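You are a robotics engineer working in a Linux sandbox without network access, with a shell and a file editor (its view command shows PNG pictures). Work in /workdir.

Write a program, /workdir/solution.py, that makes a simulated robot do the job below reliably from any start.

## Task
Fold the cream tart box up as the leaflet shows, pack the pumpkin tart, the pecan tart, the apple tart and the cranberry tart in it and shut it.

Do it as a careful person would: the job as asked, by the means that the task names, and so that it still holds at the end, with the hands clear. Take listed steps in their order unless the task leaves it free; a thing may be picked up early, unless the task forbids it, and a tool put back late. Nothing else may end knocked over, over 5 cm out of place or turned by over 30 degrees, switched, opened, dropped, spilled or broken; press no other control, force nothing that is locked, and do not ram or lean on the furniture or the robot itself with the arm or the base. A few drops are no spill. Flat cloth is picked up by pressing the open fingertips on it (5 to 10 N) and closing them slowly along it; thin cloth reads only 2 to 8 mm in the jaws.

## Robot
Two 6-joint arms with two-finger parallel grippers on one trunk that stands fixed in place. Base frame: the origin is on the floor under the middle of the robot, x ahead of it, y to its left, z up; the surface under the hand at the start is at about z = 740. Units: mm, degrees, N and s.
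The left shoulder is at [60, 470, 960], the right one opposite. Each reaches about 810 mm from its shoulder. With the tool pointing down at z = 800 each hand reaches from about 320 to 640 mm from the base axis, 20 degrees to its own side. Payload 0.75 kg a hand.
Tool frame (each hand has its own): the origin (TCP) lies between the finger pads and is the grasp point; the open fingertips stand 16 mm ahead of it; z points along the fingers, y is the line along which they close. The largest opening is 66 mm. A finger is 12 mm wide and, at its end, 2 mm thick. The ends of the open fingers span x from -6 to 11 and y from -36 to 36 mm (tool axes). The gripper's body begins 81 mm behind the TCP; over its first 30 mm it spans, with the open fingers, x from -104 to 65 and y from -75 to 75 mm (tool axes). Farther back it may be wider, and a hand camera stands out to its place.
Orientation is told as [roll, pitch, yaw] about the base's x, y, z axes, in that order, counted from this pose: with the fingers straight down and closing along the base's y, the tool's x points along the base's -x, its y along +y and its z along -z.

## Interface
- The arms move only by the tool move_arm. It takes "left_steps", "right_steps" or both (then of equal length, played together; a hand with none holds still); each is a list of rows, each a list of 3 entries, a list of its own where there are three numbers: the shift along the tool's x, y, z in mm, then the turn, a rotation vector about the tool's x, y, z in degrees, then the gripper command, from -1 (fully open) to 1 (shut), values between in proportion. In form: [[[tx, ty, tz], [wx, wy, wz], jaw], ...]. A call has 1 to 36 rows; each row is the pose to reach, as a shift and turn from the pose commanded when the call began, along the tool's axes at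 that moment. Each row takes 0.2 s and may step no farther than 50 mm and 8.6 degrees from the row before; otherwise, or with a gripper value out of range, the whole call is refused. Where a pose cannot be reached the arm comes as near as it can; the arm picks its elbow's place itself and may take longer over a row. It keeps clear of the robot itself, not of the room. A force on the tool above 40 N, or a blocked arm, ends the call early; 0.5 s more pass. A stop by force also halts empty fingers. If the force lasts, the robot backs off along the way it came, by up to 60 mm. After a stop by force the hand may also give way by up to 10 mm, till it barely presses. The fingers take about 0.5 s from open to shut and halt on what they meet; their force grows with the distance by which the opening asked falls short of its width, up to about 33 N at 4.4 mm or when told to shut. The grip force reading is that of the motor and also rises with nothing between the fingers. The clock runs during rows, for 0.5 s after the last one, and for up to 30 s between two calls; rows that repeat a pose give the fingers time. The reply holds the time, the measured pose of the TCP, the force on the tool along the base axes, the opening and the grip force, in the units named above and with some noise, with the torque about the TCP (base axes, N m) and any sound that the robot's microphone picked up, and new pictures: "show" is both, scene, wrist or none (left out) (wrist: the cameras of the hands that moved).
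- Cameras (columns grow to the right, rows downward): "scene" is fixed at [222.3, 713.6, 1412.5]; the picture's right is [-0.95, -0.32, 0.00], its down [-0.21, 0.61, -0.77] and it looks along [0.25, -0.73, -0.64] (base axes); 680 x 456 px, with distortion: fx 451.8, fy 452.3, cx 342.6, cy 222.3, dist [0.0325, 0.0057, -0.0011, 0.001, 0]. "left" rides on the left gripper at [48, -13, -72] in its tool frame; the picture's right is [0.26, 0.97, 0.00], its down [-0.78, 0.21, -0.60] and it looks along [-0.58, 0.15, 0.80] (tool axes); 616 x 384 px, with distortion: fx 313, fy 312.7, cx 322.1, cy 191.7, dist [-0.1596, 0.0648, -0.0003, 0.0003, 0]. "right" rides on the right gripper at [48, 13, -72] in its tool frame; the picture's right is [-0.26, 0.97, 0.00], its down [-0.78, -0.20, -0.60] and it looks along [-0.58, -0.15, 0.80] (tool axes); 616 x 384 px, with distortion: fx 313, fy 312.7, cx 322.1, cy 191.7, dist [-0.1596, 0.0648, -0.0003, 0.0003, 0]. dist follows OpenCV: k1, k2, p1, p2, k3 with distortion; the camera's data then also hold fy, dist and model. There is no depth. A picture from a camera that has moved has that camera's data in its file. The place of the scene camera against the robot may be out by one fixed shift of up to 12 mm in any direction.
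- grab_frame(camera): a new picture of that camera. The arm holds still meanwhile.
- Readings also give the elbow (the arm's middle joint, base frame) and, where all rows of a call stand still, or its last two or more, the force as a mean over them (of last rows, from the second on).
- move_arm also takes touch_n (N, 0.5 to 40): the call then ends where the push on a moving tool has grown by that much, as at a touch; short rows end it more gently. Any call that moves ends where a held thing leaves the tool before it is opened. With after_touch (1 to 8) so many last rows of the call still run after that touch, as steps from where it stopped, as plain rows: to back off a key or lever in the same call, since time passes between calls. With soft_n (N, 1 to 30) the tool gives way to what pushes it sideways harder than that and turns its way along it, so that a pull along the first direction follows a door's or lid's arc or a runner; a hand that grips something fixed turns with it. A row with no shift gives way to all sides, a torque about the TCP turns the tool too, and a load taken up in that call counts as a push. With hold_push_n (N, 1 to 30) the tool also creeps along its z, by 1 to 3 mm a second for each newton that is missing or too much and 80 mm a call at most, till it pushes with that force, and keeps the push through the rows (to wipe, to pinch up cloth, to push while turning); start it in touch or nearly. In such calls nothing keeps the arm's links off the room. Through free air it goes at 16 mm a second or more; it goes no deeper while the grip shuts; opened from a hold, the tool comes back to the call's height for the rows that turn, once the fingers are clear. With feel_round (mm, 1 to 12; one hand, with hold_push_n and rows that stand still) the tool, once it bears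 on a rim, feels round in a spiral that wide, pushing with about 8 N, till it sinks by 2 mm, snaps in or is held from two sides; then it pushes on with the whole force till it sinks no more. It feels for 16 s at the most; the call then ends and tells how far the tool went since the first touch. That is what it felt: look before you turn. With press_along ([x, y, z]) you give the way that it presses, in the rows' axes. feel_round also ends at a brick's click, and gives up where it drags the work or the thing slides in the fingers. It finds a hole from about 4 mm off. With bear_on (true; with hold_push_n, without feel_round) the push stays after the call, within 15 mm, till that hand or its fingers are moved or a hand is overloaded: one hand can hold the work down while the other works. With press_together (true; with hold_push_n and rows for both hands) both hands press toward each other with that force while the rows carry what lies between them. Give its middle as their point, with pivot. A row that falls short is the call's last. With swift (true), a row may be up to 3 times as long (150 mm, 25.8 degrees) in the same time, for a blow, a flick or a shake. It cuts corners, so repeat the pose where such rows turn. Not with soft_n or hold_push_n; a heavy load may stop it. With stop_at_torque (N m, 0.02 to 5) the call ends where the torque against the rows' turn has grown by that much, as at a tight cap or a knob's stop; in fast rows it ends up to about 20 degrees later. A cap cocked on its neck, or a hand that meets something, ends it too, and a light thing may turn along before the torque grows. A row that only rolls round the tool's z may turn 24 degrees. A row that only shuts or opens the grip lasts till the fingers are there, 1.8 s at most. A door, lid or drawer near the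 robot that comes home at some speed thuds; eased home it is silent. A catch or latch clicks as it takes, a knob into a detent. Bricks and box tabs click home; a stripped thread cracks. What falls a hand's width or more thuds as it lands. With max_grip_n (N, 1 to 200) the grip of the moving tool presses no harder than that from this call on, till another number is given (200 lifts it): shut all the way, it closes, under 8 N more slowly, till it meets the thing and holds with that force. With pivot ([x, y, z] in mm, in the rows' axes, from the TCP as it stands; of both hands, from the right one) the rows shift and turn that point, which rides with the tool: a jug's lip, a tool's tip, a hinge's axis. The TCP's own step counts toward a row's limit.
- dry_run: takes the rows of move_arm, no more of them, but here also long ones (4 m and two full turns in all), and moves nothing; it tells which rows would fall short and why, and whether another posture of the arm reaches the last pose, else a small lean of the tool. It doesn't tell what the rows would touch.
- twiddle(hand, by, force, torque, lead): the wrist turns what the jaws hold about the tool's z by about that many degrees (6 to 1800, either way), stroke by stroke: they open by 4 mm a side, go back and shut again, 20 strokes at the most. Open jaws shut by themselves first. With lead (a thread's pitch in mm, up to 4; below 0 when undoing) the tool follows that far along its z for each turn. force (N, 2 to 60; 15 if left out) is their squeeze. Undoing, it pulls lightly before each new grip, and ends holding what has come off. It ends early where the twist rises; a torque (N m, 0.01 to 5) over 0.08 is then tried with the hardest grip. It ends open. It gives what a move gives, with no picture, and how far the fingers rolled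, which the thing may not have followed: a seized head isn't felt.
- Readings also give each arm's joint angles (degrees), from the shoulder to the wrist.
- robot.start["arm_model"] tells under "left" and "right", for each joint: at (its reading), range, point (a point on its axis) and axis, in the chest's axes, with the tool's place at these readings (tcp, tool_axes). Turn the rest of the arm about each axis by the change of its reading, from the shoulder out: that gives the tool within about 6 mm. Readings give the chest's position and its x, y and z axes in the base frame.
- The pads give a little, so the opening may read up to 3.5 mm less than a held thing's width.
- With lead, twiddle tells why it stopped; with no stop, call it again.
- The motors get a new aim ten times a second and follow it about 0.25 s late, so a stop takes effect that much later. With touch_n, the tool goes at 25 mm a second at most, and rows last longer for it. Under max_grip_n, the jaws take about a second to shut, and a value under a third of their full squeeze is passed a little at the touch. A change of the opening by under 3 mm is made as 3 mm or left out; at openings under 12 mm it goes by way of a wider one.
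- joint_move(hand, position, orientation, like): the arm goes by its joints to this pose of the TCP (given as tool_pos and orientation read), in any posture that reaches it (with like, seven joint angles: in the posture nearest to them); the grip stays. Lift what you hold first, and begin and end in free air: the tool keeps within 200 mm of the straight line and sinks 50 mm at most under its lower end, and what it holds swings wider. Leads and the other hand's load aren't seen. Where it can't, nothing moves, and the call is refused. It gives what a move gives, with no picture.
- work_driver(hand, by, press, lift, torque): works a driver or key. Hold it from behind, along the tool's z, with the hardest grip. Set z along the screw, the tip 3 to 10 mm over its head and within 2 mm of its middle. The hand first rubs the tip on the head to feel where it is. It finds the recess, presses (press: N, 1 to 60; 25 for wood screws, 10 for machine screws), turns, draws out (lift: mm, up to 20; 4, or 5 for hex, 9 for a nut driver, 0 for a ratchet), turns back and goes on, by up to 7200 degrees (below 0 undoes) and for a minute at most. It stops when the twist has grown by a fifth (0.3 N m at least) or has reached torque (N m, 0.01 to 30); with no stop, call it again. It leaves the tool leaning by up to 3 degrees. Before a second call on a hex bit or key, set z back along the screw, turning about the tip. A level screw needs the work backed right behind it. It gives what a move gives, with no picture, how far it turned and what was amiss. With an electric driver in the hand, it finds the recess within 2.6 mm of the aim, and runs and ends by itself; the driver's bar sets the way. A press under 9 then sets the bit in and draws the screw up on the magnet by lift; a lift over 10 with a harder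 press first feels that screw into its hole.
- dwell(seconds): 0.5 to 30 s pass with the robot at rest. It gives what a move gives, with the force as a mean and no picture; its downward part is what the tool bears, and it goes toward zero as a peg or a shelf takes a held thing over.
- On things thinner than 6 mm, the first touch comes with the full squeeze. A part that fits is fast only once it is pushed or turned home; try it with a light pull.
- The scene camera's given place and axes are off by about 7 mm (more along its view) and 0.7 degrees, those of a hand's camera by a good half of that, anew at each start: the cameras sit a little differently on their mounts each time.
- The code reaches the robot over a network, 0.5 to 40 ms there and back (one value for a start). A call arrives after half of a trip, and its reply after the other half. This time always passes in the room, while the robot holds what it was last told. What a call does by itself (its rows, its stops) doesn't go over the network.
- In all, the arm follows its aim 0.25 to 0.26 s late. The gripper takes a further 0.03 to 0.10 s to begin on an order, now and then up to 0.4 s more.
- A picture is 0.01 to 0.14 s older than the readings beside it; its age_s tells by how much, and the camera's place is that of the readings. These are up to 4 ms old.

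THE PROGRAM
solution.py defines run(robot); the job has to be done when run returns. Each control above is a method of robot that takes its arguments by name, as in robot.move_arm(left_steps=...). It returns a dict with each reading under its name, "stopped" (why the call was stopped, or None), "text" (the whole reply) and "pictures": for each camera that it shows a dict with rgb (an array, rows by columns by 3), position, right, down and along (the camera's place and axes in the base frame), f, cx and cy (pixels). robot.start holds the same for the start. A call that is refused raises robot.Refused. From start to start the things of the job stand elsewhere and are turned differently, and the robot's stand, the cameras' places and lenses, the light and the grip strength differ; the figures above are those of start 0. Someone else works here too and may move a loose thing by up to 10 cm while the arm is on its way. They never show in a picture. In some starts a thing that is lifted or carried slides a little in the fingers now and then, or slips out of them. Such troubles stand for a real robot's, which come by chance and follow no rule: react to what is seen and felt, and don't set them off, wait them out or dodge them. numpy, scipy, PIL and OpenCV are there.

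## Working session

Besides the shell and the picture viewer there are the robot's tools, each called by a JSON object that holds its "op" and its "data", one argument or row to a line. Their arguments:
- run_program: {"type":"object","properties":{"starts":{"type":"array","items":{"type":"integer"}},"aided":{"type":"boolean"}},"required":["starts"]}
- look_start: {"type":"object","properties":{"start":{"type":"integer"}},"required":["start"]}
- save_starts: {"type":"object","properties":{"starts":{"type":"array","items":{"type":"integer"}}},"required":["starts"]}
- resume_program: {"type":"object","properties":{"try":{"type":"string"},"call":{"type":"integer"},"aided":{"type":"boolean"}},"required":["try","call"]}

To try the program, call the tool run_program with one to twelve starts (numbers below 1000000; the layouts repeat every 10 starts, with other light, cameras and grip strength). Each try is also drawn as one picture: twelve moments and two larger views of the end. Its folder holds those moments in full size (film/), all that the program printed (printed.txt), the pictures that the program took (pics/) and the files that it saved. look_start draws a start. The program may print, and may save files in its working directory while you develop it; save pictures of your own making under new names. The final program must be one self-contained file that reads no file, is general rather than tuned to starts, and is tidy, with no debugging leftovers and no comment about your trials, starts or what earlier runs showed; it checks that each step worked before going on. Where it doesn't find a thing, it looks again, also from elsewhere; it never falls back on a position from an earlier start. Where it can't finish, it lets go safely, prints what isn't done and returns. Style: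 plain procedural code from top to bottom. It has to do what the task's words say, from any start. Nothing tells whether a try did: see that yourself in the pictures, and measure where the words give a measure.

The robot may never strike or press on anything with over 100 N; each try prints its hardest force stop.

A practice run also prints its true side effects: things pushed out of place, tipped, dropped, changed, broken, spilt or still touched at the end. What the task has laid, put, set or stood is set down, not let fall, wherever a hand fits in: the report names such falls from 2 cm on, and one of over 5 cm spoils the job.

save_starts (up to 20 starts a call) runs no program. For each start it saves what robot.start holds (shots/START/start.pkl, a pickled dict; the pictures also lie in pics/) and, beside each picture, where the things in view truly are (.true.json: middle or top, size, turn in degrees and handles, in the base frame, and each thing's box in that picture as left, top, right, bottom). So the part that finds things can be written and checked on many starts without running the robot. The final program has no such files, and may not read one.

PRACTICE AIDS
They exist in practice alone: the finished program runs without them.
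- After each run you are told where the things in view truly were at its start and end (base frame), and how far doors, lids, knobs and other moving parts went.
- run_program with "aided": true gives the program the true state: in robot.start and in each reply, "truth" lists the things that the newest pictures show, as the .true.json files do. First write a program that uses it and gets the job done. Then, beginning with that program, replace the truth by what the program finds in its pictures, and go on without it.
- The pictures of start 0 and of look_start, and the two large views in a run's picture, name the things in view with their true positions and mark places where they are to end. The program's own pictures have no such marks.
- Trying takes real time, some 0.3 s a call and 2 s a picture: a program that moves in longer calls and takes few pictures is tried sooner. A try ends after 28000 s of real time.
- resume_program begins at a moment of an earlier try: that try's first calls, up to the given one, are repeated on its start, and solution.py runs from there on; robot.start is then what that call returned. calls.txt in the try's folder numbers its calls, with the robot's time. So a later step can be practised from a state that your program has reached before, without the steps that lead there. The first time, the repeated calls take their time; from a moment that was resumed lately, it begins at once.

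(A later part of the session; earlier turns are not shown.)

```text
truly, at the start (base frame, mm): cream tart box middle [424.0, 154.0, 741.0], turned 67.0 degrees; pumpkin tart middle [530.0, -94.0, 762.0], turned -49.0 degrees; cream tart box inside top [422.0, 155.0, 743.0], turned 67.0 degrees; pecan tart middle [587.0, -159.0, 762.0], turned -9.0 degrees; apple tart middle [602.0, -31.0, 762.0], turned 31.0 degrees; cranberry tart middle [659.0, -95.0, 762.0], turned 71.0 degrees; cream tart box left back ear middle [284.0, 96.0, 741.0], turned to 0.0 degrees (shut 90.0, open 0.0); cream tart box back wall middle [325.0, 195.0, 741.0], turned to -0.0 degrees (shut 90.0, open 0.0); cream tart box left side middle [383.0, 55.0, 741.0], turned to -0.0 degrees (shut 90.0, open 0.0); cream tart box left lid wing middle [190.0, 147.0, 741.0], turned to 0.0 degrees (shut 90.0, open 0.0); cream tart box lid middle [230.0, 235.0, 741.0], turned to 0.0 degrees (shut 90.0, open 0.0); cream tart box right back ear middle [366.0, 294.0, 741.0], turned to 0.0 degrees (shut 90.0, open 0.0); cream tart box left front ear middle [482.0, 14.0, 741.0], turned to -0.0 degrees (shut 90.0, open 0.0); cream tart box right side middle [465.0, 253.0, 741.0], turned to -0.0 degrees (shut 90.0, open 0.0); cream tart box front wall middle [523.0, 113.0, 741.0], turned to -0.0 degrees (shut 90.0, open 0.0); cream tart box right lid wing middle [264.0, 325.0, 741.0], turned to 0.0 degrees (shut 90.0, open 0.0)
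truly, at the end (base frame, mm): cream tart box middle [359.0, 125.0, 741.0], turned 18.0 degrees; pumpkin tart middle [530.0, -94.0, 762.0], turned -49.0 degrees; cream tart box inside top [358.0, 127.0, 743.0], turned 18.0 degrees; pecan tart middle [587.0, -159.0, 762.0], turned -9.0 degrees; apple tart middle [602.0, -31.0, 762.0], turned 31.0 degrees; cranberry tart middle [659.0, -95.0, 762.0], turned 71.0 degrees; cream tart box lid middle [294.0, 324.0, 741.0], turned to -0.0 degrees (shut 90.0, open 0.0); cream tart box right lid wing middle [385.0, 357.0, 742.0], turned to 0.7 degrees (shut 90.0, open 0.0); cream tart box right back ear middle [386.0, 217.0, 769.0], turned to 88.4 degrees (shut 90.0, open 0.0); cream tart box lid flap middle [264.0, 417.0, 742.0], turned to 0.4 degrees (shut 90.0, open 0.0); cream tart box left back ear middle [279.0, 182.0, 772.0], turned to 89.5 degrees (shut 90.0, open 0.0); cream tart box back wall middle [326.0, 227.0, 742.0], turned to 0.0 degrees (shut 90.0, open 0.0); cream tart box left lid wing middle [201.0, 297.0, 742.0], turned to 0.5 degrees (shut 90.0, open 0.0); cream tart box right side middle [438.0, 151.0, 767.0], turned to 86.5 degrees (shut 90.0, open 0.0); cream tart box left side middle [276.0, 98.0, 767.0], turned to 78.4 degrees (shut 90.0, open 0.0); box leaflet middle [646.0, 363.0, 873.0], turned -60.0 degrees
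truly, parts that move: cream tart box left back ear turns from 90 (shut) to 0 (open) degrees: 0 at the start, -66.7 to 157.2 on the way, 89.5 at the end; cream tart box back wall turns from 90 (shut) to 0 (open) degrees: -0 at the start, -0.5 to 0.1 on the way, 0 at the end; cream tart box left side turns from 90 (shut) to 0 (open) degrees: -0 at the start, -0 to 157.2 on the way, 78.4 at the end; cream tart box left lid wing turns from 90 (shut) to 0 (open) degrees: 0 at the start, 0 to 0.5 on the way, 0.5 at the end; cream tart box lid turns from 90 (shut) to 0 (open) degrees: 0 at the start, 0 to 0.2 on the way, -0 at the end; cream tart box right back ear turns from 90 (shut) to 0 (open) degrees: 0 at the start, -76.7 to 155.6 on the way, 88.4 at the end; cream tart box left front ear turns from 90 (shut) to 0 (open) degrees: -0 at the start, -66.7 to 153.9 on the way, 81.8 at the end; cream tart box right side turns from 90 (shut) to 0 (open) degrees: -0 at the start, -0 to 160.4 on the way, 86.5 at the end

start 29: the program ran to its end; ended at 814 s after 483 calls; force stops 0; side effects: none; picture: runs/084_start29/film.png
truly, at the start (base frame, mm): cream tart box middle [448.0, 56.0, 741.0], turned 19.0 degrees; pumpkin tart middle [365.0, -245.0, 762.0], turned -96.0 degrees; cream tart box inside top [447.0, 57.0, 743.0], turned 19.0 degrees; pecan tart middle [356.0, -330.0, 762.0], turned -56.0 degrees; apple tart middle [460.0, -255.0, 762.0], turned -16.0 degrees; cranberry tart middle [451.0, -340.0, 762.0], turned 24.0 degrees; cream tart box left side middle [347.0, 20.0, 741.0], turned to -0.0 degrees (shut 90.0, open 0.0); cream tart box left front ear middle [383.0, -81.0, 741.0], turned to -0.0 degrees (shut 90.0, open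 0.0); cream tart box left back ear middle [311.0, 121.0, 741.0], turned to 0.0 degrees (shut 90.0, open 0.0); serving board middle [408.0, -292.0, 746.0], turned -96.0 degrees; cream tart box front wall middle [483.0, -46.0, 741.0], turned to -0.0 degrees (shut 90.0, open 0.0); cream tart box back wall middle [412.0, 157.0, 741.0], turned to -0.0 degrees (shut 90.0, open 0.0); cream tart box wall top middle [493.0, -73.0, 741.0], turned to -0.0 degrees (shut 90.0, open 0.0); cream tart box inner wall middle [502.0, -100.0, 741.0], turned to -0.0 degrees (shut 90.0, open 0.0); cream tart box left lid wing middle [286.0, 224.0, 741.0], turned to 0.0 degrees (shut 90.0, open 0.0); cream tart box right side middle [549.0, 91.0, 741.0], turned to -0.0 degrees (shut 90.0, open 0.0)
truly, at the end (base frame, mm): cream tart box middle [382.0, 130.0, 742.0], turned -17.0 degrees; pumpkin tart middle [365.0, -245.0, 762.0], turned -96.0 degrees; cream tart box inside top [382.0, 132.0, 743.0], turned -17.0 degrees; pecan tart middle [356.0, -330.0, 762.0], turned -56.0 degrees; apple tart middle [460.0, -255.0, 762.0], turned -16.0 degrees; cranberry tart middle [451.0, -340.0, 762.0], turned 24.0 degrees; cream tart box left back ear middle [350.0, 223.0, 772.0], turned to 89.3 degrees (shut 90.0, open 0.0); cream tart box left lid wing middle [353.0, 362.0, 742.0], turned to 0.0 degrees (shut 90.0, open 0.0); serving board middle [408.0, -292.0, 746.0], turned -96.0 degrees; cream tart box lid middle [444.0, 330.0, 742.0], turned to -0.0 degrees (shut 90.0, open 0.0); cream tart box back wall middle [414.0, 233.0, 742.0], turned to 0.0 degrees (shut 90.0, open 0.0); cream tart box left side middle [300.0, 156.0, 767.0], turned to 80.0 degrees (shut 90.0, open 0.0); cream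 tart box right back ear middle [459.0, 188.0, 770.0], turned to 91.0 degrees (shut 90.0, open 0.0); cream tart box lid flap middle [473.0, 423.0, 741.0], turned to 0.0 degrees (shut 90.0, open 0.0); cream tart box right lid wing middle [537.0, 305.0, 742.0], turned to 0.0 degrees (shut 90.0, open 0.0); cream tart box left front ear middle [304.0, 72.0, 772.0], turned to 87.8 degrees (shut 90.0, open 0.0)
truly, parts that move: cream tart box left side turns from 90 (shut) to 0 (open) degrees: -0 at the start, -0 to 159.2 on the way, 80 at the end; cream tart box left front ear turns from 90 (shut) to 0 (open) degrees: -0 at the start, -73 to 153 on the way, 87.8 at the end; cream tart box left back ear turns from 90 (shut) to 0 (open) degrees: 0 at the start, -73 to 155.7 on the way, 89.3 at the end; cream tart box front wall turns from 90 (shut) to 0 (open) degrees: -0 at the start, -0.1 to 63.4 on the way, 48.9 at the end; cream tart box back wall turns from 90 (shut) to 0 (open) degrees: -0 at the start, -0.3 to 0.2 on the way, 0 at the end; cream tart box wall top turns from 90 (shut) to 0 (open) degrees: -0 at the start, -0 to 32.6 on the way, 16.8 at the end; cream tart box inner wall turns from 90 (shut) to 0 (open) degrees: -0 at the start, -0 to 23.5 on the way, 9.8 at the end; cream tart box left lid wing turns from 90 (shut) to 0 (open) degrees: 0 at the start, 0 to 0 on the way, 0 at the end
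```

```bash
cd /workdir; for r in runs/084_start2*; do echo "== $r"; awk '/^[0-9]+ /{line=$0; next} /Trying|GIVING|FAILED|failed|OVERRIDE|Trace|Error|Backing|DONE|!|^calls/{ if(line){print line; line=""}; print}' $r/out.txt | cut -c1-170; done
```

```text
== runs/084_start20
6 fold the left back ear n 303 t 513
   look 2 [378.9 124.1 -17.6] err [-0.2 -0.4 -0.6] LBE 89/90 RBE -37/-41! n 351
9 fold the front wall n 406 t 694
GIVING UP too many tries
calls 499 robot s 869.0 real s 1526 cpu 141 07:09:52
== runs/084_start21
10 roll the inner wall in and lock it n 421 t 696
   look 2 [377.8 -23.1   7.2] err [1.7 0.4 0.1] FW 91/90 WT 86/78 IW 92/101 LS 88/88 LFE 81/90! RS 89/89 RFE 93/90 n 500
   look 2 [375.6 -23.3   7.2] err [1.6 1.2 0.1] WT 94/80! IW 85/99! LFE 99/90! n 531
   OVERRIDE wall top
   OVERRIDE inner wall
14 fold the right lid wing n 615 t 1000
   look 3 [378.1 -28.1 -17.9] err [ 0.1 -0.6 -0. ] LF -30/-26! RLW 91/90 n 714
15 fold the lid flap n 714 t 1152
   look 2 [377.6 -27.6 -17.6] err [1.6 2.  0.3] BW 26/24 LF 72/62! n 745
   OVERRIDE lid flap
16 pack the pumpkin tart n 745 t 1202
Trying to pack the pumpkin tart: the pumpkin tart is not where it was.
Trying to pack the pumpkin tart: the pumpkin tart is not where it was.
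Trying to pack the pumpkin tart: the pumpkin tart is not where it was.
   look 2 [377.1 -28.3 -17.7] err [1.  1.2 0.2] LF 67/62! n 809
GIVING UP too many tries
calls 820 robot s 1326.5 real s 2282 cpu 213 07:09:52
== runs/084_start22
9 fold the front wall n 382 t 634
   look 2 [400.1 127.8 -18.4] err [ 0.6  1.2 -0.1] FW 45/45 WT 25/14 IW -2/11! RFE 89/90 n 409
   OVERRIDE inner wall
   look 2 [400.5 128.1 -18.3] err [ 1.1  1.5 -0. ] FW 49/48 WT 44/14! IW -25/11! n 437
   OVERRIDE wall top
   OVERRIDE inner wall
   look 2 [399.7 129.6 -18.2] err [0.3 2.  0.1] WT 37/15! IW -13/12! n 465
   OVERRIDE wall top
   OVERRIDE inner wall
GIVING UP too many tries
calls 470 robot s 795.4 real s 1442 cpu 117 07:10:16
== runs/084_start23
0 lift the left side n 75 t 92
GIVING UP too many tries
calls 158 robot s 225.6 real s 442 cpu 26 07:10:16
== runs/084_start24
10 roll the inner wall in and lock it n 408 t 672
   look 2 [384.6 -50.9   6.6] err [ 2.1 -0.3  0.2] FW 91/90 WT 93/76! IW 86/103! LS 88/88 LFE 80/90! RS 88/89 RFE 80/90! n 471
   OVERRIDE wall top
   OVERRIDE inner wall
18 pack the apple tart n 745 t 1213
Trying to pack the apple tart: the apple tart is not where it was.
Trying to pack the apple tart: the apple tart is not where it was.
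Trying to pack the apple tart: the apple tart is not where it was.
GIVING UP too many tries
calls 837 robot s 1326.8 real s 2315 cpu 220 07:10:37
== runs/084_start25
9 fold the front wall n 437 t 701
   look 2 [318.7 136.5   6.4] err [ 0.5  1.2 -0.2] FW 20/20 WT 51/34! IW -6/14! n 506
   OVERRIDE wall top
   OVERRIDE inner wall
   look 4 [318.6 136.    6.5] err [-0.7  0.7 -0.1] FW 27/26 WT 67/56 IW 5/20! LS 89/90 LFE 78/87! RS 90/91 n 544
   OVERRIDE inner wall
10 roll the inner wall in and lock it n 544 t 899
   look 4 [319.   99.4  -6.2] err [-0.6  1.1  0.1] WT 61/56 IW 14/20 LFE 76/87! n 570
   OVERRIDE left front ear
   look 4 [312.6  98.6  -6.3] err [-0.1  1.4  0. ] FW 90/90 WT 91/80 IW 88/99 LFE 100/90! RFE 95/90! n 637
   OVERRIDE left front ear
14 fold the right lid wing n 801 t 1298
   look 2 [387.2  20.7  22.9] err [-0.3  0.6 -0.7] BW 40/38 LF -18/-13! RLW 87/86 n 848
16 pack the pumpkin tart n 879 t 1424
Trying to pack the pumpkin tart: the pumpkin tart is not where it was.
Trying to pack the pumpkin tart: the pumpkin tart is not where it was.
Trying to pack the pumpkin tart: the pumpkin tart is not where it was.
   look 3 [359.3  24.5   5.5] err [-0.2  0.8 -0.1] LF 66/62! n 984
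GIVING UP too many tries
calls 1001 robot s 1618.2 real s 2792 cpu 250 07:10:16
== runs/084_start26
10 roll the inner wall in and lock it n 568 t 920
   look 2 [360.5 103.5   6.2] err [-0.2  0.7  0.4] FW 90/90 WT 89/81 IW 90/98 LS 92/89 LFE 95/90! n 611
13 fold the left lid wing n 672 t 1078
   look 2 [358.2  96.1   3.4] err [-1.5  0.3 -0.4] LF -7/2! LLW 92/92 n 733
14 fold the right lid wing n 733 t 1168
   look 2 [382.3  -0.6  18.1] err [-0.1  0.7  0.3] LF -6/2! n 751
   look 2 [382.1  -0.4  18.6] err [-0.3 -0.1 -0.2] LF -22/-17! RLW 86/84 n 782
16 pack the pumpkin tart n 809 t 1288
Trying to pack the pumpkin tart: the pumpkin tart is not where it was.
Trying to pack the pumpkin tart: the pumpkin tart is not where it was.
Trying to pack the pumpkin tart: the pumpkin tart is not where it was.
GIVING UP too many tries
calls 890 robot s 1423.7 real s 2446 cpu 227 07:09:52
== runs/084_start27
10 roll the inner wall in and lock it n 441 t 733
   look 3 [439.7   2.    7.6] err [-0.   1.1 -0.5] FW 90/90 WT 89/78 IW 89/101! LS 88/88 LFE 79/90! RS 88/89 RFE 80/90! n 509
   OVERRIDE inner wall
   OVERRIDE left front ear
19 pack the cranberry tart n 787 t 1276
   look 2 [382.  -49.9 -18. ] err [-0.8  1.2 -0.1] LF 71/67! n 808
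20 shut the lid n 814 t 1316
Trying to shut the lid: the lid jams.
Trying to shut the lid: the lid jams.
Trying to shut the lid: the lid jams.
GIVING UP too many tries
calls 943 robot s 1539.1 real s 2629 cpu 231 07:10:16
== runs/084_start28
9 fold the front wall n 476 t 758
   look 2 [361.2 125.6  18. ] err [ 1.5 -0.2 -0.6] WT 36/1! IW -24/21! n 528
   OVERRIDE wall top
   OVERRIDE inner wall
   look 2 [360.1 124.5  18. ] err [-0.6 -0.3 -0.6] WT 23/1! IW -2/21! n 562
   OVERRIDE wall top
   OVERRIDE inner wall
   look 2 [361.7 124.3  18. ] err [ 1.  -0.5 -0.6] WT 30/1! IW -10/21! n 595
   OVERRIDE wall top
   OVERRIDE inner wall
GIVING UP too many tries
calls 600 robot s 991.6 real s 1680 cpu 138 07:09:52
== runs/084_start29
9 fold the front wall n 394 t 646
   look 2 [381.7 130.4 -17.4] err [ 0.3  1.1 -0.8] FW 46/44 WT 31/16! IW -10/10! n 421
   OVERRIDE wall top
   OVERRIDE inner wall
   look 2 [382.5 130.  -17.2] err [ 1.1  0.8 -0.7] WT 40/16! IW -20/10! n 449
   OVERRIDE wall top
   OVERRIDE inner wall
   look 2 [381.4 130.4 -17.2] err [ 0.1  1.1 -0.6] WT 31/17! IW -4/10! n 478
   OVERRIDE wall top
   OVERRIDE inner wall
GIVING UP too many tries
calls 483 robot s 814.5 real s 1490 cpu 117 07:10:38
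```

```bash
cd /workdir && ls && wc -l src/*.py && cat go.sh build.sh s.sh && ls runs | tail -15
```

```text
__pycache__
build.sh
c.py
cal.pkl
dev.py
ed.py
fit0.pkl
fit0.py
fit1.pkl
fit1.py
fit2.py
fit3.py
fit4.py
g.py
geo.py
go.sh
kin.py
lib0.py
lib1.py
lib2.py
lib3.py
lib4.py
m.py
main.py
mont.py
o.sh
off.py
pics
q.py
runs
s.sh
shots
solution.py
src
start0
t1.py
t10.py
t11.py
t12.py
t13.py
t14.py
t15.py
t16.py
t2.py
t20.py
t21.py
t22.py
t3.py
t30.py
t4.py
t5.py
t6.py
t7.py
t8.py
t9.py
tail_dev.py
tail_survey.py
top.py
v
vis0.py
   404 src/a_arm.py
    74 src/b_box.py
   263 src/c_see.py
   391 src/d_find.py
   243 src/e_plan.py
   282 src/f_steps.py
   224 src/g_pack.py
    96 src/h_shut.py
   118 src/i_place.py
   105 src/j_steps.py
    34 src/z_run.py
  2234 total
#!/bin/bash
# go.sh [STOP]
cd /workdir; sed -e "s/^STOP=.*/STOP=${1:-None}/" tail_dev.py > v/tail.py
./build.sh v/tail.py; python -c "import solution"
#!/bin/bash
# build.sh [dev tail file]
cd /workdir; cat src/[a-z]_*.py > main.py; cp main.py solution.py
if [ -n "$1" ]; then cat $1 >> solution.py; fi
#!/bin/bash
# s.sh run from_step : compact log
for r in /workdir/runs/$1*; do echo "== $(basename $r)"; awk -v f=${2:-0} '/^[0-9]+ /{k=$1; line=$0; if(k>=f) print; next} (k>=f && !/^   hand|OVERRIDE/) || /Trying|GIVING|FAILED|Trace|Error|Backing/{ if(k<f && line){print line; line=""}; print}' $r/out.txt | cut -c1-${3:-150}; done
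079_start2
080_start2
081_start2
082_start2
083_start2
084_start20
084_start21
084_start22
084_start23
084_start24
084_start25
084_start26
084_start27
084_start28
084_start29
```

```bash
cd /workdir && cat src/a_arm.py src/b_box.py
```

```text
"""Fold the tart box, pack the four tarts in it and shut it.

The arms are first calibrated on the flat blank. After that a model of the box (its place and
its hinge angles) is fitted to the hand cameras' pictures around every step. The steps are laid
out in the box's own frame and given to whichever hand reaches them; the other one holds the box.
Units: mm, degrees, N.
"""
import functools
import itertools
import re
from types import SimpleNamespace

import cv2
import numpy as np
from scipy.optimize import least_squares
from scipy.spatial.transform import Rotation

TABLE = 740.0
X, Y, Z = np.eye(3)
NO_FORCE = np.zeros(3)
HANDS = ('left', 'right')
OTHER = {'left': 'right', 'right': 'left'}
MIRROR = {'left': -1, 'right': 1}

job = SimpleNamespace()     # the robot, its last reply and what is known of the things
arm = {}                    # each arm's calibration and what it was last told


class Trouble(Exception):
    """A step did not go as planned."""


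# ---------------------------------------------------------------- geometry

def unit(v):
    return np.asarray(v, float) / np.linalg.norm(v, axis=-1, keepdims=True)


def turn(axis, degrees):
    """Rotation matrix, or a stack of them, about a unit axis."""
    x, y, z = axis
    K = np.array([[0, -z, y], [z, 0, -x], [-y, x, 0]])
    a = np.radians(np.asarray(degrees, float))[..., None, None]
    return np.eye(3) + np.sin(a) * K + (1 - np.cos(a)) * (K @ K)


def spin(vector):
    return Rotation.from_rotvec(vector, degrees=True).as_matrix()


def spin_of(R):
    return Rotation.from_matrix(R).as_rotvec(degrees=True)


def tool_axes(z, y):
    """Axes of a tool that points along z and closes as nearly along y as it can."""
    z = unit(z)
    y = unit(y - z * np.dot(y, z))
    return np.column_stack([np.cross(y, z), y, z])


def block(R, t, low, high):
    """A solid block as axes, middle and half sizes."""
    low, high = np.array(low, float), np.array(high, float)
    return R, t + R @ ((low + high) / 2), (high - low) / 2


def distance(points, blocks):
    """Distance of each point from the nearest block, negative inside."""
    nearest = np.full(points.shape[:-1], 1e3)
    for R, middle, half in blocks:
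        d = np.abs((points - middle) @ R) - half
        outside = np.sqrt((np.maximum(d, 0) ** 2).sum(-1))
        nearest = np.minimum(nearest, outside + np.minimum(d.max(-1), 0))
    return nearest


# ---------------------------------------------------------------- the arms

DOWN = np.diag([-1.0, 1.0, -1.0])
SHOULDER = {'left': np.array([60, 470, 960.0]), 'right': np.array([60, -470, 960.0])}
UPPER_ARM, FOREARM, HAND = np.array([60, 0, 300.0]), 300.0, 199.8
JOINT_LOW = np.array([-175, -104, 2, -175, -105, -175.0])
JOINT_HIGH = np.array([175, 70, 178, 175, 126, 175.0])
PLATFORM = block(np.eye(3), np.zeros(3), (-300, -900, 795), (190, 900, 832))
OPEN = 66.0


def chain(hand, q):
    """Joint axes, elbow, wrist and tool axes at these joint angles."""
    q, s = np.moveaxis(np.asarray(q, float), -1, 0), MIRROR[hand]
    A = turn(Z, s * q[0]) @ turn(Y, q[1])
    B = A @ turn(Y, q[2])
    C = B @ turn(Z, s * q[3])
    R = C @ turn(Y, q[4]) @ turn(Z, s * q[5])
    elbow = SHOULDER[hand] + A @ UPPER_ARM
    axes = (s * Z, A[..., 1], A[..., 1], s * B[..., 2], C[..., 1], s * R[..., 2])
    return axes, elbow, elbow + B[..., 2] * FOREARM, R


def forward(hand, q):
    _, _, wrist, R = chain(hand, q)
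    return wrist + R[..., 2] * HAND, R


def tool_pose(hand, q):
    p, R = forward(hand, q)
    return p + arm[hand].shift, R


def inverse(hand, p, R):
    """Joint angles for tool poses in both wrist postures (first axis), and the room left to the limits."""
    s, upper = MIRROR[hand], np.linalg.norm(UPPER_ARM)
    bend = np.degrees(np.arctan2(UPPER_ARM[0], UPPER_ARM[2]))
    w = p - arm[hand].shift - R[..., 2] * HAND - SHOULDER[hand]
    reach = np.linalg.norm(w, axis=-1)
    e = np.arccos(np.clip((reach ** 2 - upper ** 2 - FOREARM ** 2) / (2 * upper * FOREARM), -1, 1))
    q1 = s * np.degrees(np.arctan2(w[..., 1], w[..., 0]))
    q2 = np.degrees(np.arctan2(np.hypot(w[..., 0], w[..., 1]), w[..., 2])
                    - np.arctan2(FOREARM * np.sin(e), upper + FOREARM * np.cos(e))) - bend
    q3 = np.degrees(e) + bend
    M = turn(Y, -q2 - q3) @ turn(Z, -s * q1) @ R
    q4 = s * np.degrees(np.arctan2(M[..., 1, 2], M[..., 0, 2]))
    q5 = np.degrees(np.arccos(np.clip(M[..., 2, 2], -1, 1)))
    q6 = s * np.degrees(np.arctan2(M[..., 2, 1], -M[..., 2, 0]))
    q = np.array([np.stack([q1, q2, q3, q4, q5, q6], -1),
                  np.stack([q1, q2, q3, q4 % 360 - 180, -q5, q6 % 360 - 180], -1)])
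    read = q - arm[hand].offset
    limits = np.minimum(read - JOINT_LOW, JOINT_HIGH - read).min(-1)
    return q, np.minimum(np.minimum(603 - reach, 1.5 * (q5 - 12)), 3 * (limits - 1))


def nearest_joints(hand, p, R, near):
    q, room = inverse(hand, p, R)
    k = np.abs(q - near).sum(-1).argmin()
    return q[k], room[k]


def read_joints(hand):
    """The motors' angles; the tool's reading has more digits than theirs, so it is used to refine them."""
    rough = np.delete(np.asarray(job.reply[hand + '_joint angles'], float), 2)
    R = Rotation.from_euler('xyz', job.reply[hand + '_orientation'], degrees=True).as_matrix() @ DOWN
    fine, _ = nearest_joints(hand, job.reply[hand + '_tool_pos'] + arm[hand].shift, R, rough)
    return fine if np.abs(fine - rough).max() < 1 else rough


def joints(hand):
    return read_joints(hand) + arm[hand].offset


def measured(hand):
    return tool_pose(hand, joints(hand))


def joint_torque(hand, q, loads):
    """Torques (N m) from forces given as (point, force, number of joints that bear it)."""
    axes, elbow, wrist, _ = chain(hand, q)
    pivots = (SHOULDER[hand], SHOULDER[hand], elbow, wrist, wrist, wrist)
    return sum(np.einsum('ij,ij->i', axes, np.cross(point - np.array(pivots), force)) * (np.arange(6) < n)
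               for point, force, n in loads) / 1000


def weight_torque(hand, q):
    _, elbow, wrist, R = chain(hand, q)
    return joint_torque(hand, q, [(0.35 * SHOULDER[hand] + 0.65 * elbow, -7.85 * Z, 2),
                                  ((elbow + wrist) / 2, -7.36 * Z, 3), (wrist + R @ [-8, 0, 80], -7.85 * Z, 6)])


def push_torque(hand, q, force):
    p, R = forward(hand, q)
    return joint_torque(hand, q, [(p + 16 * R[:, 2], force, 6)])


COMPLIANCE = np.array([0.65, 0.125, 0.14, 0.4, 0.3, 0.5])
SAG, SAG_AT_REST = np.array([0, 0.137, 0.11, 1.0, 0.4, 0]), np.array([0, 0.18, 0, 0, 0, 0])
DRAG, DRAG_BY_LOAD = np.array([0.12, 0.17, 0, 0.15, 0.25, 0.2]), np.array([0, 0.092, 0.13, 0, 0, 0])


def motor_pose(hand, q, slide, force=NO_FORCE):
    """The pose to ask for so that the soft joints come to q, sliding this way and pushing so hard."""
    weight, push = weight_torque(hand, q), push_torque(hand, q, force)
    friction = DRAG + DRAG_BY_LOAD * np.abs(weight - push)
    lead = COMPLIANCE * push - SAG * weight - SAG_AT_REST + friction * slide
    return forward(hand, q - arm[hand].offset + lead)


def take_up(hand):
    """Go on from where the arm really is."""
    a = arm[hand]
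    a.q, a.slide, a.force = joints(hand), np.zeros(6), NO_FORCE
    a.p, a.R = measured(hand)
    a.sent = motor_pose(hand, a.q, a.slide)


def keep(reply):
    job.reply = reply
    job.clicks += sum(line.count('click') for line in reply['text'].lower().split('\n') if 'heard' in line)
    return reply


def wait(seconds):
    keep(job.robot.dwell(seconds=seconds))


def opening(hand):
    return job.reply[hand + '_opening']


def move(hand, way, step=25.0, degrees=6.0, rest=0, newtons=4.0, gliding=False, **options):
    """Move through waypoints (place, axes, opening, force); what is left out or None stays as it is."""
    a, rows = arm[hand], []
    last = (a.p, a.R, a.width, a.force)
    for point in way:
        point = [old if new is None else np.asarray(new, float) for new, old in zip((*point, None, None, None), last)]
        twist = spin_of(last[1].T @ point[1])
        count = max(1, int(np.ceil(max(np.linalg.norm(point[0] - last[0]) / step, np.linalg.norm(twist) / degrees,
                                       np.linalg.norm(point[3] - last[3]) / newtons) - 1e-6)))
        for t in np.arange(1, count + 1) / count:
            p, _, width, force = (old + t * (new - old) for new, old in zip(point, last))
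            rows.append((p, last[1] @ spin(twist * t), float(width), force))
        last = point
    rows += rows[-1:] * rest
    states, q, slide = [], a.q, a.slide
    wound = q + COMPLIANCE * push_torque(hand, q, a.force)
    for p, R, width, force in rows:
        before, (q, room) = q, nearest_joints(hand, p, R, q)
        if (room < -3 and abs(q[4]) > 12) or np.abs(q - before).max() > 60:
            raise Trouble(f'the {hand} arm does not reach')
        push = push_torque(hand, q, force)
        slide = np.clip(slide + (q + COMPLIANCE * push - wound) / 0.12, -1, 1)
        slide = np.where((np.abs(push) > 1.5) & (force[2] < -10) & (not gliding), np.sign(push), slide)
        wound = q + COMPLIANCE * push
        states.append(dict(p=p, R=R, width=width, force=force, q=q, slide=slide, sent=motor_pose(hand, q, slide, force)))
    play(hand, states, **options)


def play(hand, states, **options):
    """Send the motors through these states, with rows in between where a step would be too long."""
    a = arm[hand]
    while states:
        (p0, R0), rows = a.sent, []
        while len(rows) < min(36, len(states)):
            (p, R), state = states[len(rows) - 1]['sent'] if rows else a.sent, states[len(rows)]
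            by, twist = state['sent'][0] - p, spin_of(R.T @ state['sent'][1])
            if np.linalg.norm(by) > 45 or np.linalg.norm(twist) > 8:
                states.insert(len(rows), {**state, 'sent': (p + by / 2, R @ spin(twist / 2))})
            else:
                rows.append([((p + by - p0) @ R0).tolist(), spin_of(R0.T @ state['sent'][1]).tolist(),
                             float(np.clip(1 - 2 * state['width'] / OPEN, -1, 1))])
        reply, done = keep(job.robot.move_arm(**{hand + '_steps': rows}, **options)), len(rows)
        vars(a).update(states[done - 1])
        if reply['stopped'] or 'out of reach' in reply['text']:
            held = dict(vars(arm[OTHER[hand]]))
            for each in HANDS if reply['stopped'] else [hand]:
                take_up(each)
            if 'held thing left' not in (reply['stopped'] or ''):
                raise Trouble(f'the {hand} arm was stopped: {reply["stopped"]}')
            if held['force'].any():
                play(OTHER[hand], [held])
            done = int(re.search(r'row (\d+)', reply['stopped']).group(1))
        states = states[done:]


def grip(hand, width, rest=0, **options):
    move(hand, [(None, None, width)], rest=rest, **options)


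def shift(hand, by, **options):
    move(hand, [(arm[hand].p + by,)], **options)


def swing(hand, q):
    """Go to these joint angles by one joint move."""
    a = arm[hand]
    slide = np.sign(q - joints(hand))
    p, R = motor_pose(hand, q, slide)
    reply = keep(job.robot.joint_move(
        hand=hand, position=p.tolist(), like=np.insert(q - a.offset, 2, 0).tolist(),
        orientation=Rotation.from_matrix(R @ DOWN).as_euler('xyz', degrees=True).tolist()))
    if reply['stopped'] or np.abs(joints(hand) - q).max() > 6:
        for each in HANDS if reply['stopped'] else [hand]:
            take_up(each)
        raise Trouble(f'the {hand} arm did not get there: {reply["stopped"]}')
    a.sent, a.q, a.slide, a.force = (p, R), q, slide, NO_FORCE
    a.p, a.R = tool_pose(hand, q)


# ---------------------------------------------------------------- the hand's shape and free air

HAND_BLOCKS = (((-20, -76, -97), (20, 76, -71)), ((-32, -36, -200), (32, 36, -95)),
               ((-112, -22, -135), (-20, 22, -88)), ((20, -35, -100), (65, 35, -68)))
HAND_BALLS = np.array([(0, y, -84, 24) for y in (-58, -29, 0, 29, 58)] + [(0, 0, z, 43) for z in (-118, -158, -198)]
                      + [(-48, 0, -112, 32), (-88, 0, -112, 32), (44, -14, -84, 27), (44, 14, -84, 27)], float)
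FINGER_BALLS = np.array([(2, 2, 9, 8), (2, 5, -6, 12), (1, 8, -26, 17), (0, 10, -52, 19)], float)


def crust(low, high):
    grid = [np.linspace(a, b, int(np.ceil((b - a) / 22)) + 1) for a, b in zip(low, high)]
    points = np.stack(np.meshgrid(*grid), -1).reshape(-1, 3)
    return points[((points == low) | (points == high)).sum(1) >= 2]


HAND_POINTS = np.vstack([crust(*b) for b in HAND_BLOCKS])


def finger_points(width, side=0):
    """Points on the edges of one finger (side 1 or -1) or of both (0)."""
    if not side:
        return np.vstack([finger_points(width, 1), finger_points(width, -1)])
    depth = np.array([0, 1, 2, 3, 4, 5.5, 7, 8.5, 10, 12, 14, 16, 18, 20, 23, 25, 28, 31, 34, 37, 40, 45, 50, 60, 72, 85])
    taper = np.minimum(depth, 45)
    return np.vstack([np.column_stack([x, side * (width / 2 + y), 16 - depth])
                      for x in (-3 - 0.31 * taper, 8 + 0.22 * taper) for y in (0 * taper, 2 + 0.38 * taper)])


def fingertip(width, side):
    return np.array([2.5, side * width / 2, 16])


def hand_balls(p, R, width):
    """Middles and radii of balls that fill the hand."""
    finger = FINGER_BALLS + [0, width / 2, 0, 0]
    balls = np.vstack([HAND_BALLS, finger, finger * [1, -1, 1, 1]])
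    return p[..., None, :] + balls[:, :3] @ np.swapaxes(R, -1, -2), balls[:, 3]


def arm_balls(hand, q, width):
    _, elbow, wrist, R = chain(hand, q)
    middles, radii = hand_balls(wrist + R[..., 2] * HAND, R, width)
    forearm = np.stack([wrist + t * (elbow - wrist) for t in (0.2, 0.4, 0.6, 0.8, 1)], -2)
    return np.concatenate([middles, forearm], -2) + arm[hand].shift, np.r_[radii, [42] * 5]


def ball_gap(balls, others):
    """Least gap between each set of balls and one other set."""
    (a, ra), (b, rb) = balls, others
    squared = (a ** 2).sum(-1)[..., None] + (b ** 2).sum(-1) - 2 * a @ b.T
    return (np.sqrt(np.maximum(squared, 0)) - ra[:, None] - rb).min((-1, -2))


def air(hand, q, other=True):
    """Gap between the arm at these joint angles and everything else."""
    middles, radii = balls = arm_balls(hand, q, arm[hand].width)
    gap = (np.minimum(distance(middles, job.room + box_blocks()), middles[..., 2] - TABLE) - radii).min(-1)
    if other:
        gap = np.minimum(gap, ball_gap(balls, arm_balls(OTHER[hand], joints(OTHER[hand]), arm[OTHER[hand]].width)))
    return gap


def between(q0, q1, count=21):
    return np.linspace(q0, q1, count, axis=-2)


def route(hand, goal):
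    """Joint angles to go through so that the arm gets to the goal through free air, or None."""
    start = joints(hand)
    need = min(30, air(hand, start) - 2, air(hand, goal) - 2)
    if air(hand, goal) < 5:
        return None
    if air(hand, between(start, goal)).min() >= need:
        return [goal]
    random = np.random.default_rng(0)
    for spread in (0.5, 1, 2):
        noise = random.normal(size=(150, 6)) * [15, 12, 15, 30, 25, 30] * spread - [0, 8, 0, 0, 0, 0]
        for first, second in ((0.5, 0.5), (0, 1)):
            stops = [np.clip(start + t * (goal - start) + noise, JOINT_LOW + 8, JOINT_HIGH - 8) for t in (first, second)]
            legs = [between(a, b, 13) for a, b in zip([start] + stops, stops + [goal])]
            fine = air(hand, np.concatenate(legs, -2)).min(-1) >= need
            fine &= np.all([(np.abs(q[:, 4]) > 15) & (q[:, 2] > 25) for q in stops], 0)
            if fine.any():
                k = np.where(fine, np.abs(noise).sum(1), np.inf).argmin()
                return [q[k] for q in stops[:1 + (first != second)]] + [goal]
    return None


def parked(hand):
    s = -MIRROR[hand]
    return inverse(hand, np.array([330, s * 340, 1020.0]), tool_axes([0.3, -0.2 * s, -1], [0.5 * s, 1, 0]))[0][0]


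def travel(hand, goal):
    """Go to these joint angles through free air; the other arm gives way unless it holds the box."""
    other = OTHER[hand]
    stops = route(hand, goal)
    if job.holder != other and (stops is None or len(stops) > 2):
        for q in route(other, parked(other)) or []:
            fly(other, q)
        stops = route(hand, goal)
    if stops is None:
        raise Trouble(f'no free way for the {hand} arm')
    for q in stops:
        fly(hand, q)


def fly(hand, q):
    """A joint move, in two parts where the tool would swing wide or low."""
    path = between(joints(hand), q)
    p = forward(hand, path)[0]
    if np.linalg.norm(p - np.linspace(p[0], p[-1], len(p)), axis=1).max() > 150 or p[:, 2].min() < p[[0, -1], 2].min() - 35:
        middle = path[7:14]
        fly(hand, middle[np.abs(middle[:, 4]).clip(0, 30).argmax()])
        fly(hand, q)
    else:
        swing(hand, q)


# ---------------------------------------------------------------- the box

SIDES = ('left side', 'right side')
FRONT = ('front wall', 'wall top', 'inner wall')
LID = ('back wall', 'lid', 'lid flap')
WINGS = ('left lid wing', 'right lid wing')
FRONT_EARS = ('left front ear', 'right front ear')
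BACK_EARS = ('left back ear', 'right back ear')
CARD = 1.5                  # half the card's thickness


def cut_blank():
    """The panels of the flat blank: x runs across it, y toward the lid, from the middle of the floor."""
    panels = {}

    def add(name, parent, hinge, outward, outline):
        outline = np.array([(x, y, 0.0) for x, y in outline])
        if np.cross(outline, np.roll(outline, -1, 0))[:, 2].sum() < 0:
            outline = outline[::-1]
        panels[name] = SimpleNamespace(parent=parent, hinge=np.array([*hinge, 0.0]), outline=outline,
                                       outward=np.array([*outward, 0.0]), axis=np.cross([*outward, 0.0], Z))

    def both(half):
        return half + [(-x, y) for x, y in half[::-1]]

    add('floor', None, (0, 0), (0, 1), both([(81.5, -81.5), (81.5, 81.5)]))
    add('front wall', 'floor', (0, -81.5), (0, -1), both([(82.7, -81.5), (82.7, -132.5)]))
    add('wall top', 'front wall', (0, -132.5), (0, -1), both([(78.5, -132.5), (78.5, -138.7)]))
    add('inner wall', 'wall top', (0, -138.7), (0, -1), both([(78.5, -138.7), (75.6, -187.2)]))
    add('back wall', 'floor', (0, 81.5), (0, 1), both([(81.4, 81.5), (81.4, 134)]))
    add('lid', 'back wall', (0, 134), (0, 1), both([(77.7, 134), (77.7, 286)]))
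    add('lid flap', 'lid', (0, 286), (0, 1), both([(72.5, 286), (60.5, 328.9)]))
    side = ((81.5, -78), (132.2, -78), (132.2, 78), (81.5, 78))
    ear = ((84.5, 78), (130.3, 78), (130.3, 117.1), (120.3, 137.2), (84.5, 137.2))
    wing = ((77.7, 139.5), (85.8, 141.6), (94.9, 147.6), (106.3, 161.2), (119.8, 186.2), (119.9, 262.7), (77.7, 279.4))
    for s, name in ((-1, 'left'), (1, 'right')):
        add(f'{name} side', 'floor', (s * 81.5, 0), (s, 0), [(s * x, y) for x, y in side])
        for t, end in ((-1, 'front'), (1, 'back')):
            add(f'{name} {end} ear', f'{name} side', (s * 107, t * 78), (0, t), [(s * x, t * y) for x, y in ear])
        add(f'{name} lid wing', 'lid', (s * 77.7, 215), (s, 0), [(s * x, y) for x, y in wing])
    return panels


PANELS = cut_blank()


def folded(angles):
    """For each panel, the turn and shift that take it from the flat blank to its place in the box's frame."""
    places = {'floor': (np.eye(3), CARD * Z)}
    for name, panel in list(PANELS.items())[1:]:
        R, t = places[panel.parent]
        Q = turn(panel.axis, angles[name])
        places[name] = (R @ Q, t + R @ (panel.hinge - Q @ panel.hinge))
    return places


def panel_blocks(angles, without=()):
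    return [block(R, t, PANELS[name].outline.min(0) - CARD * Z, PANELS[name].outline.max(0) + CARD * Z)
            for name, (R, t) in folded(angles).items() if name not in without]


def frame(pose):
    """Axes and origin of a frame that stands on the table at (x, y, yaw)."""
    pose = np.asarray(pose, float)
    return turn(Z, pose[..., 2]), pose * [1, 1, 0] + TABLE * Z


def box_blocks():
    if job.pose is None:
        return []
    Q, t = frame(job.pose)
    return [(Q @ R, t + Q @ middle, half) for R, middle, half in panel_blocks(job.angles)]
```

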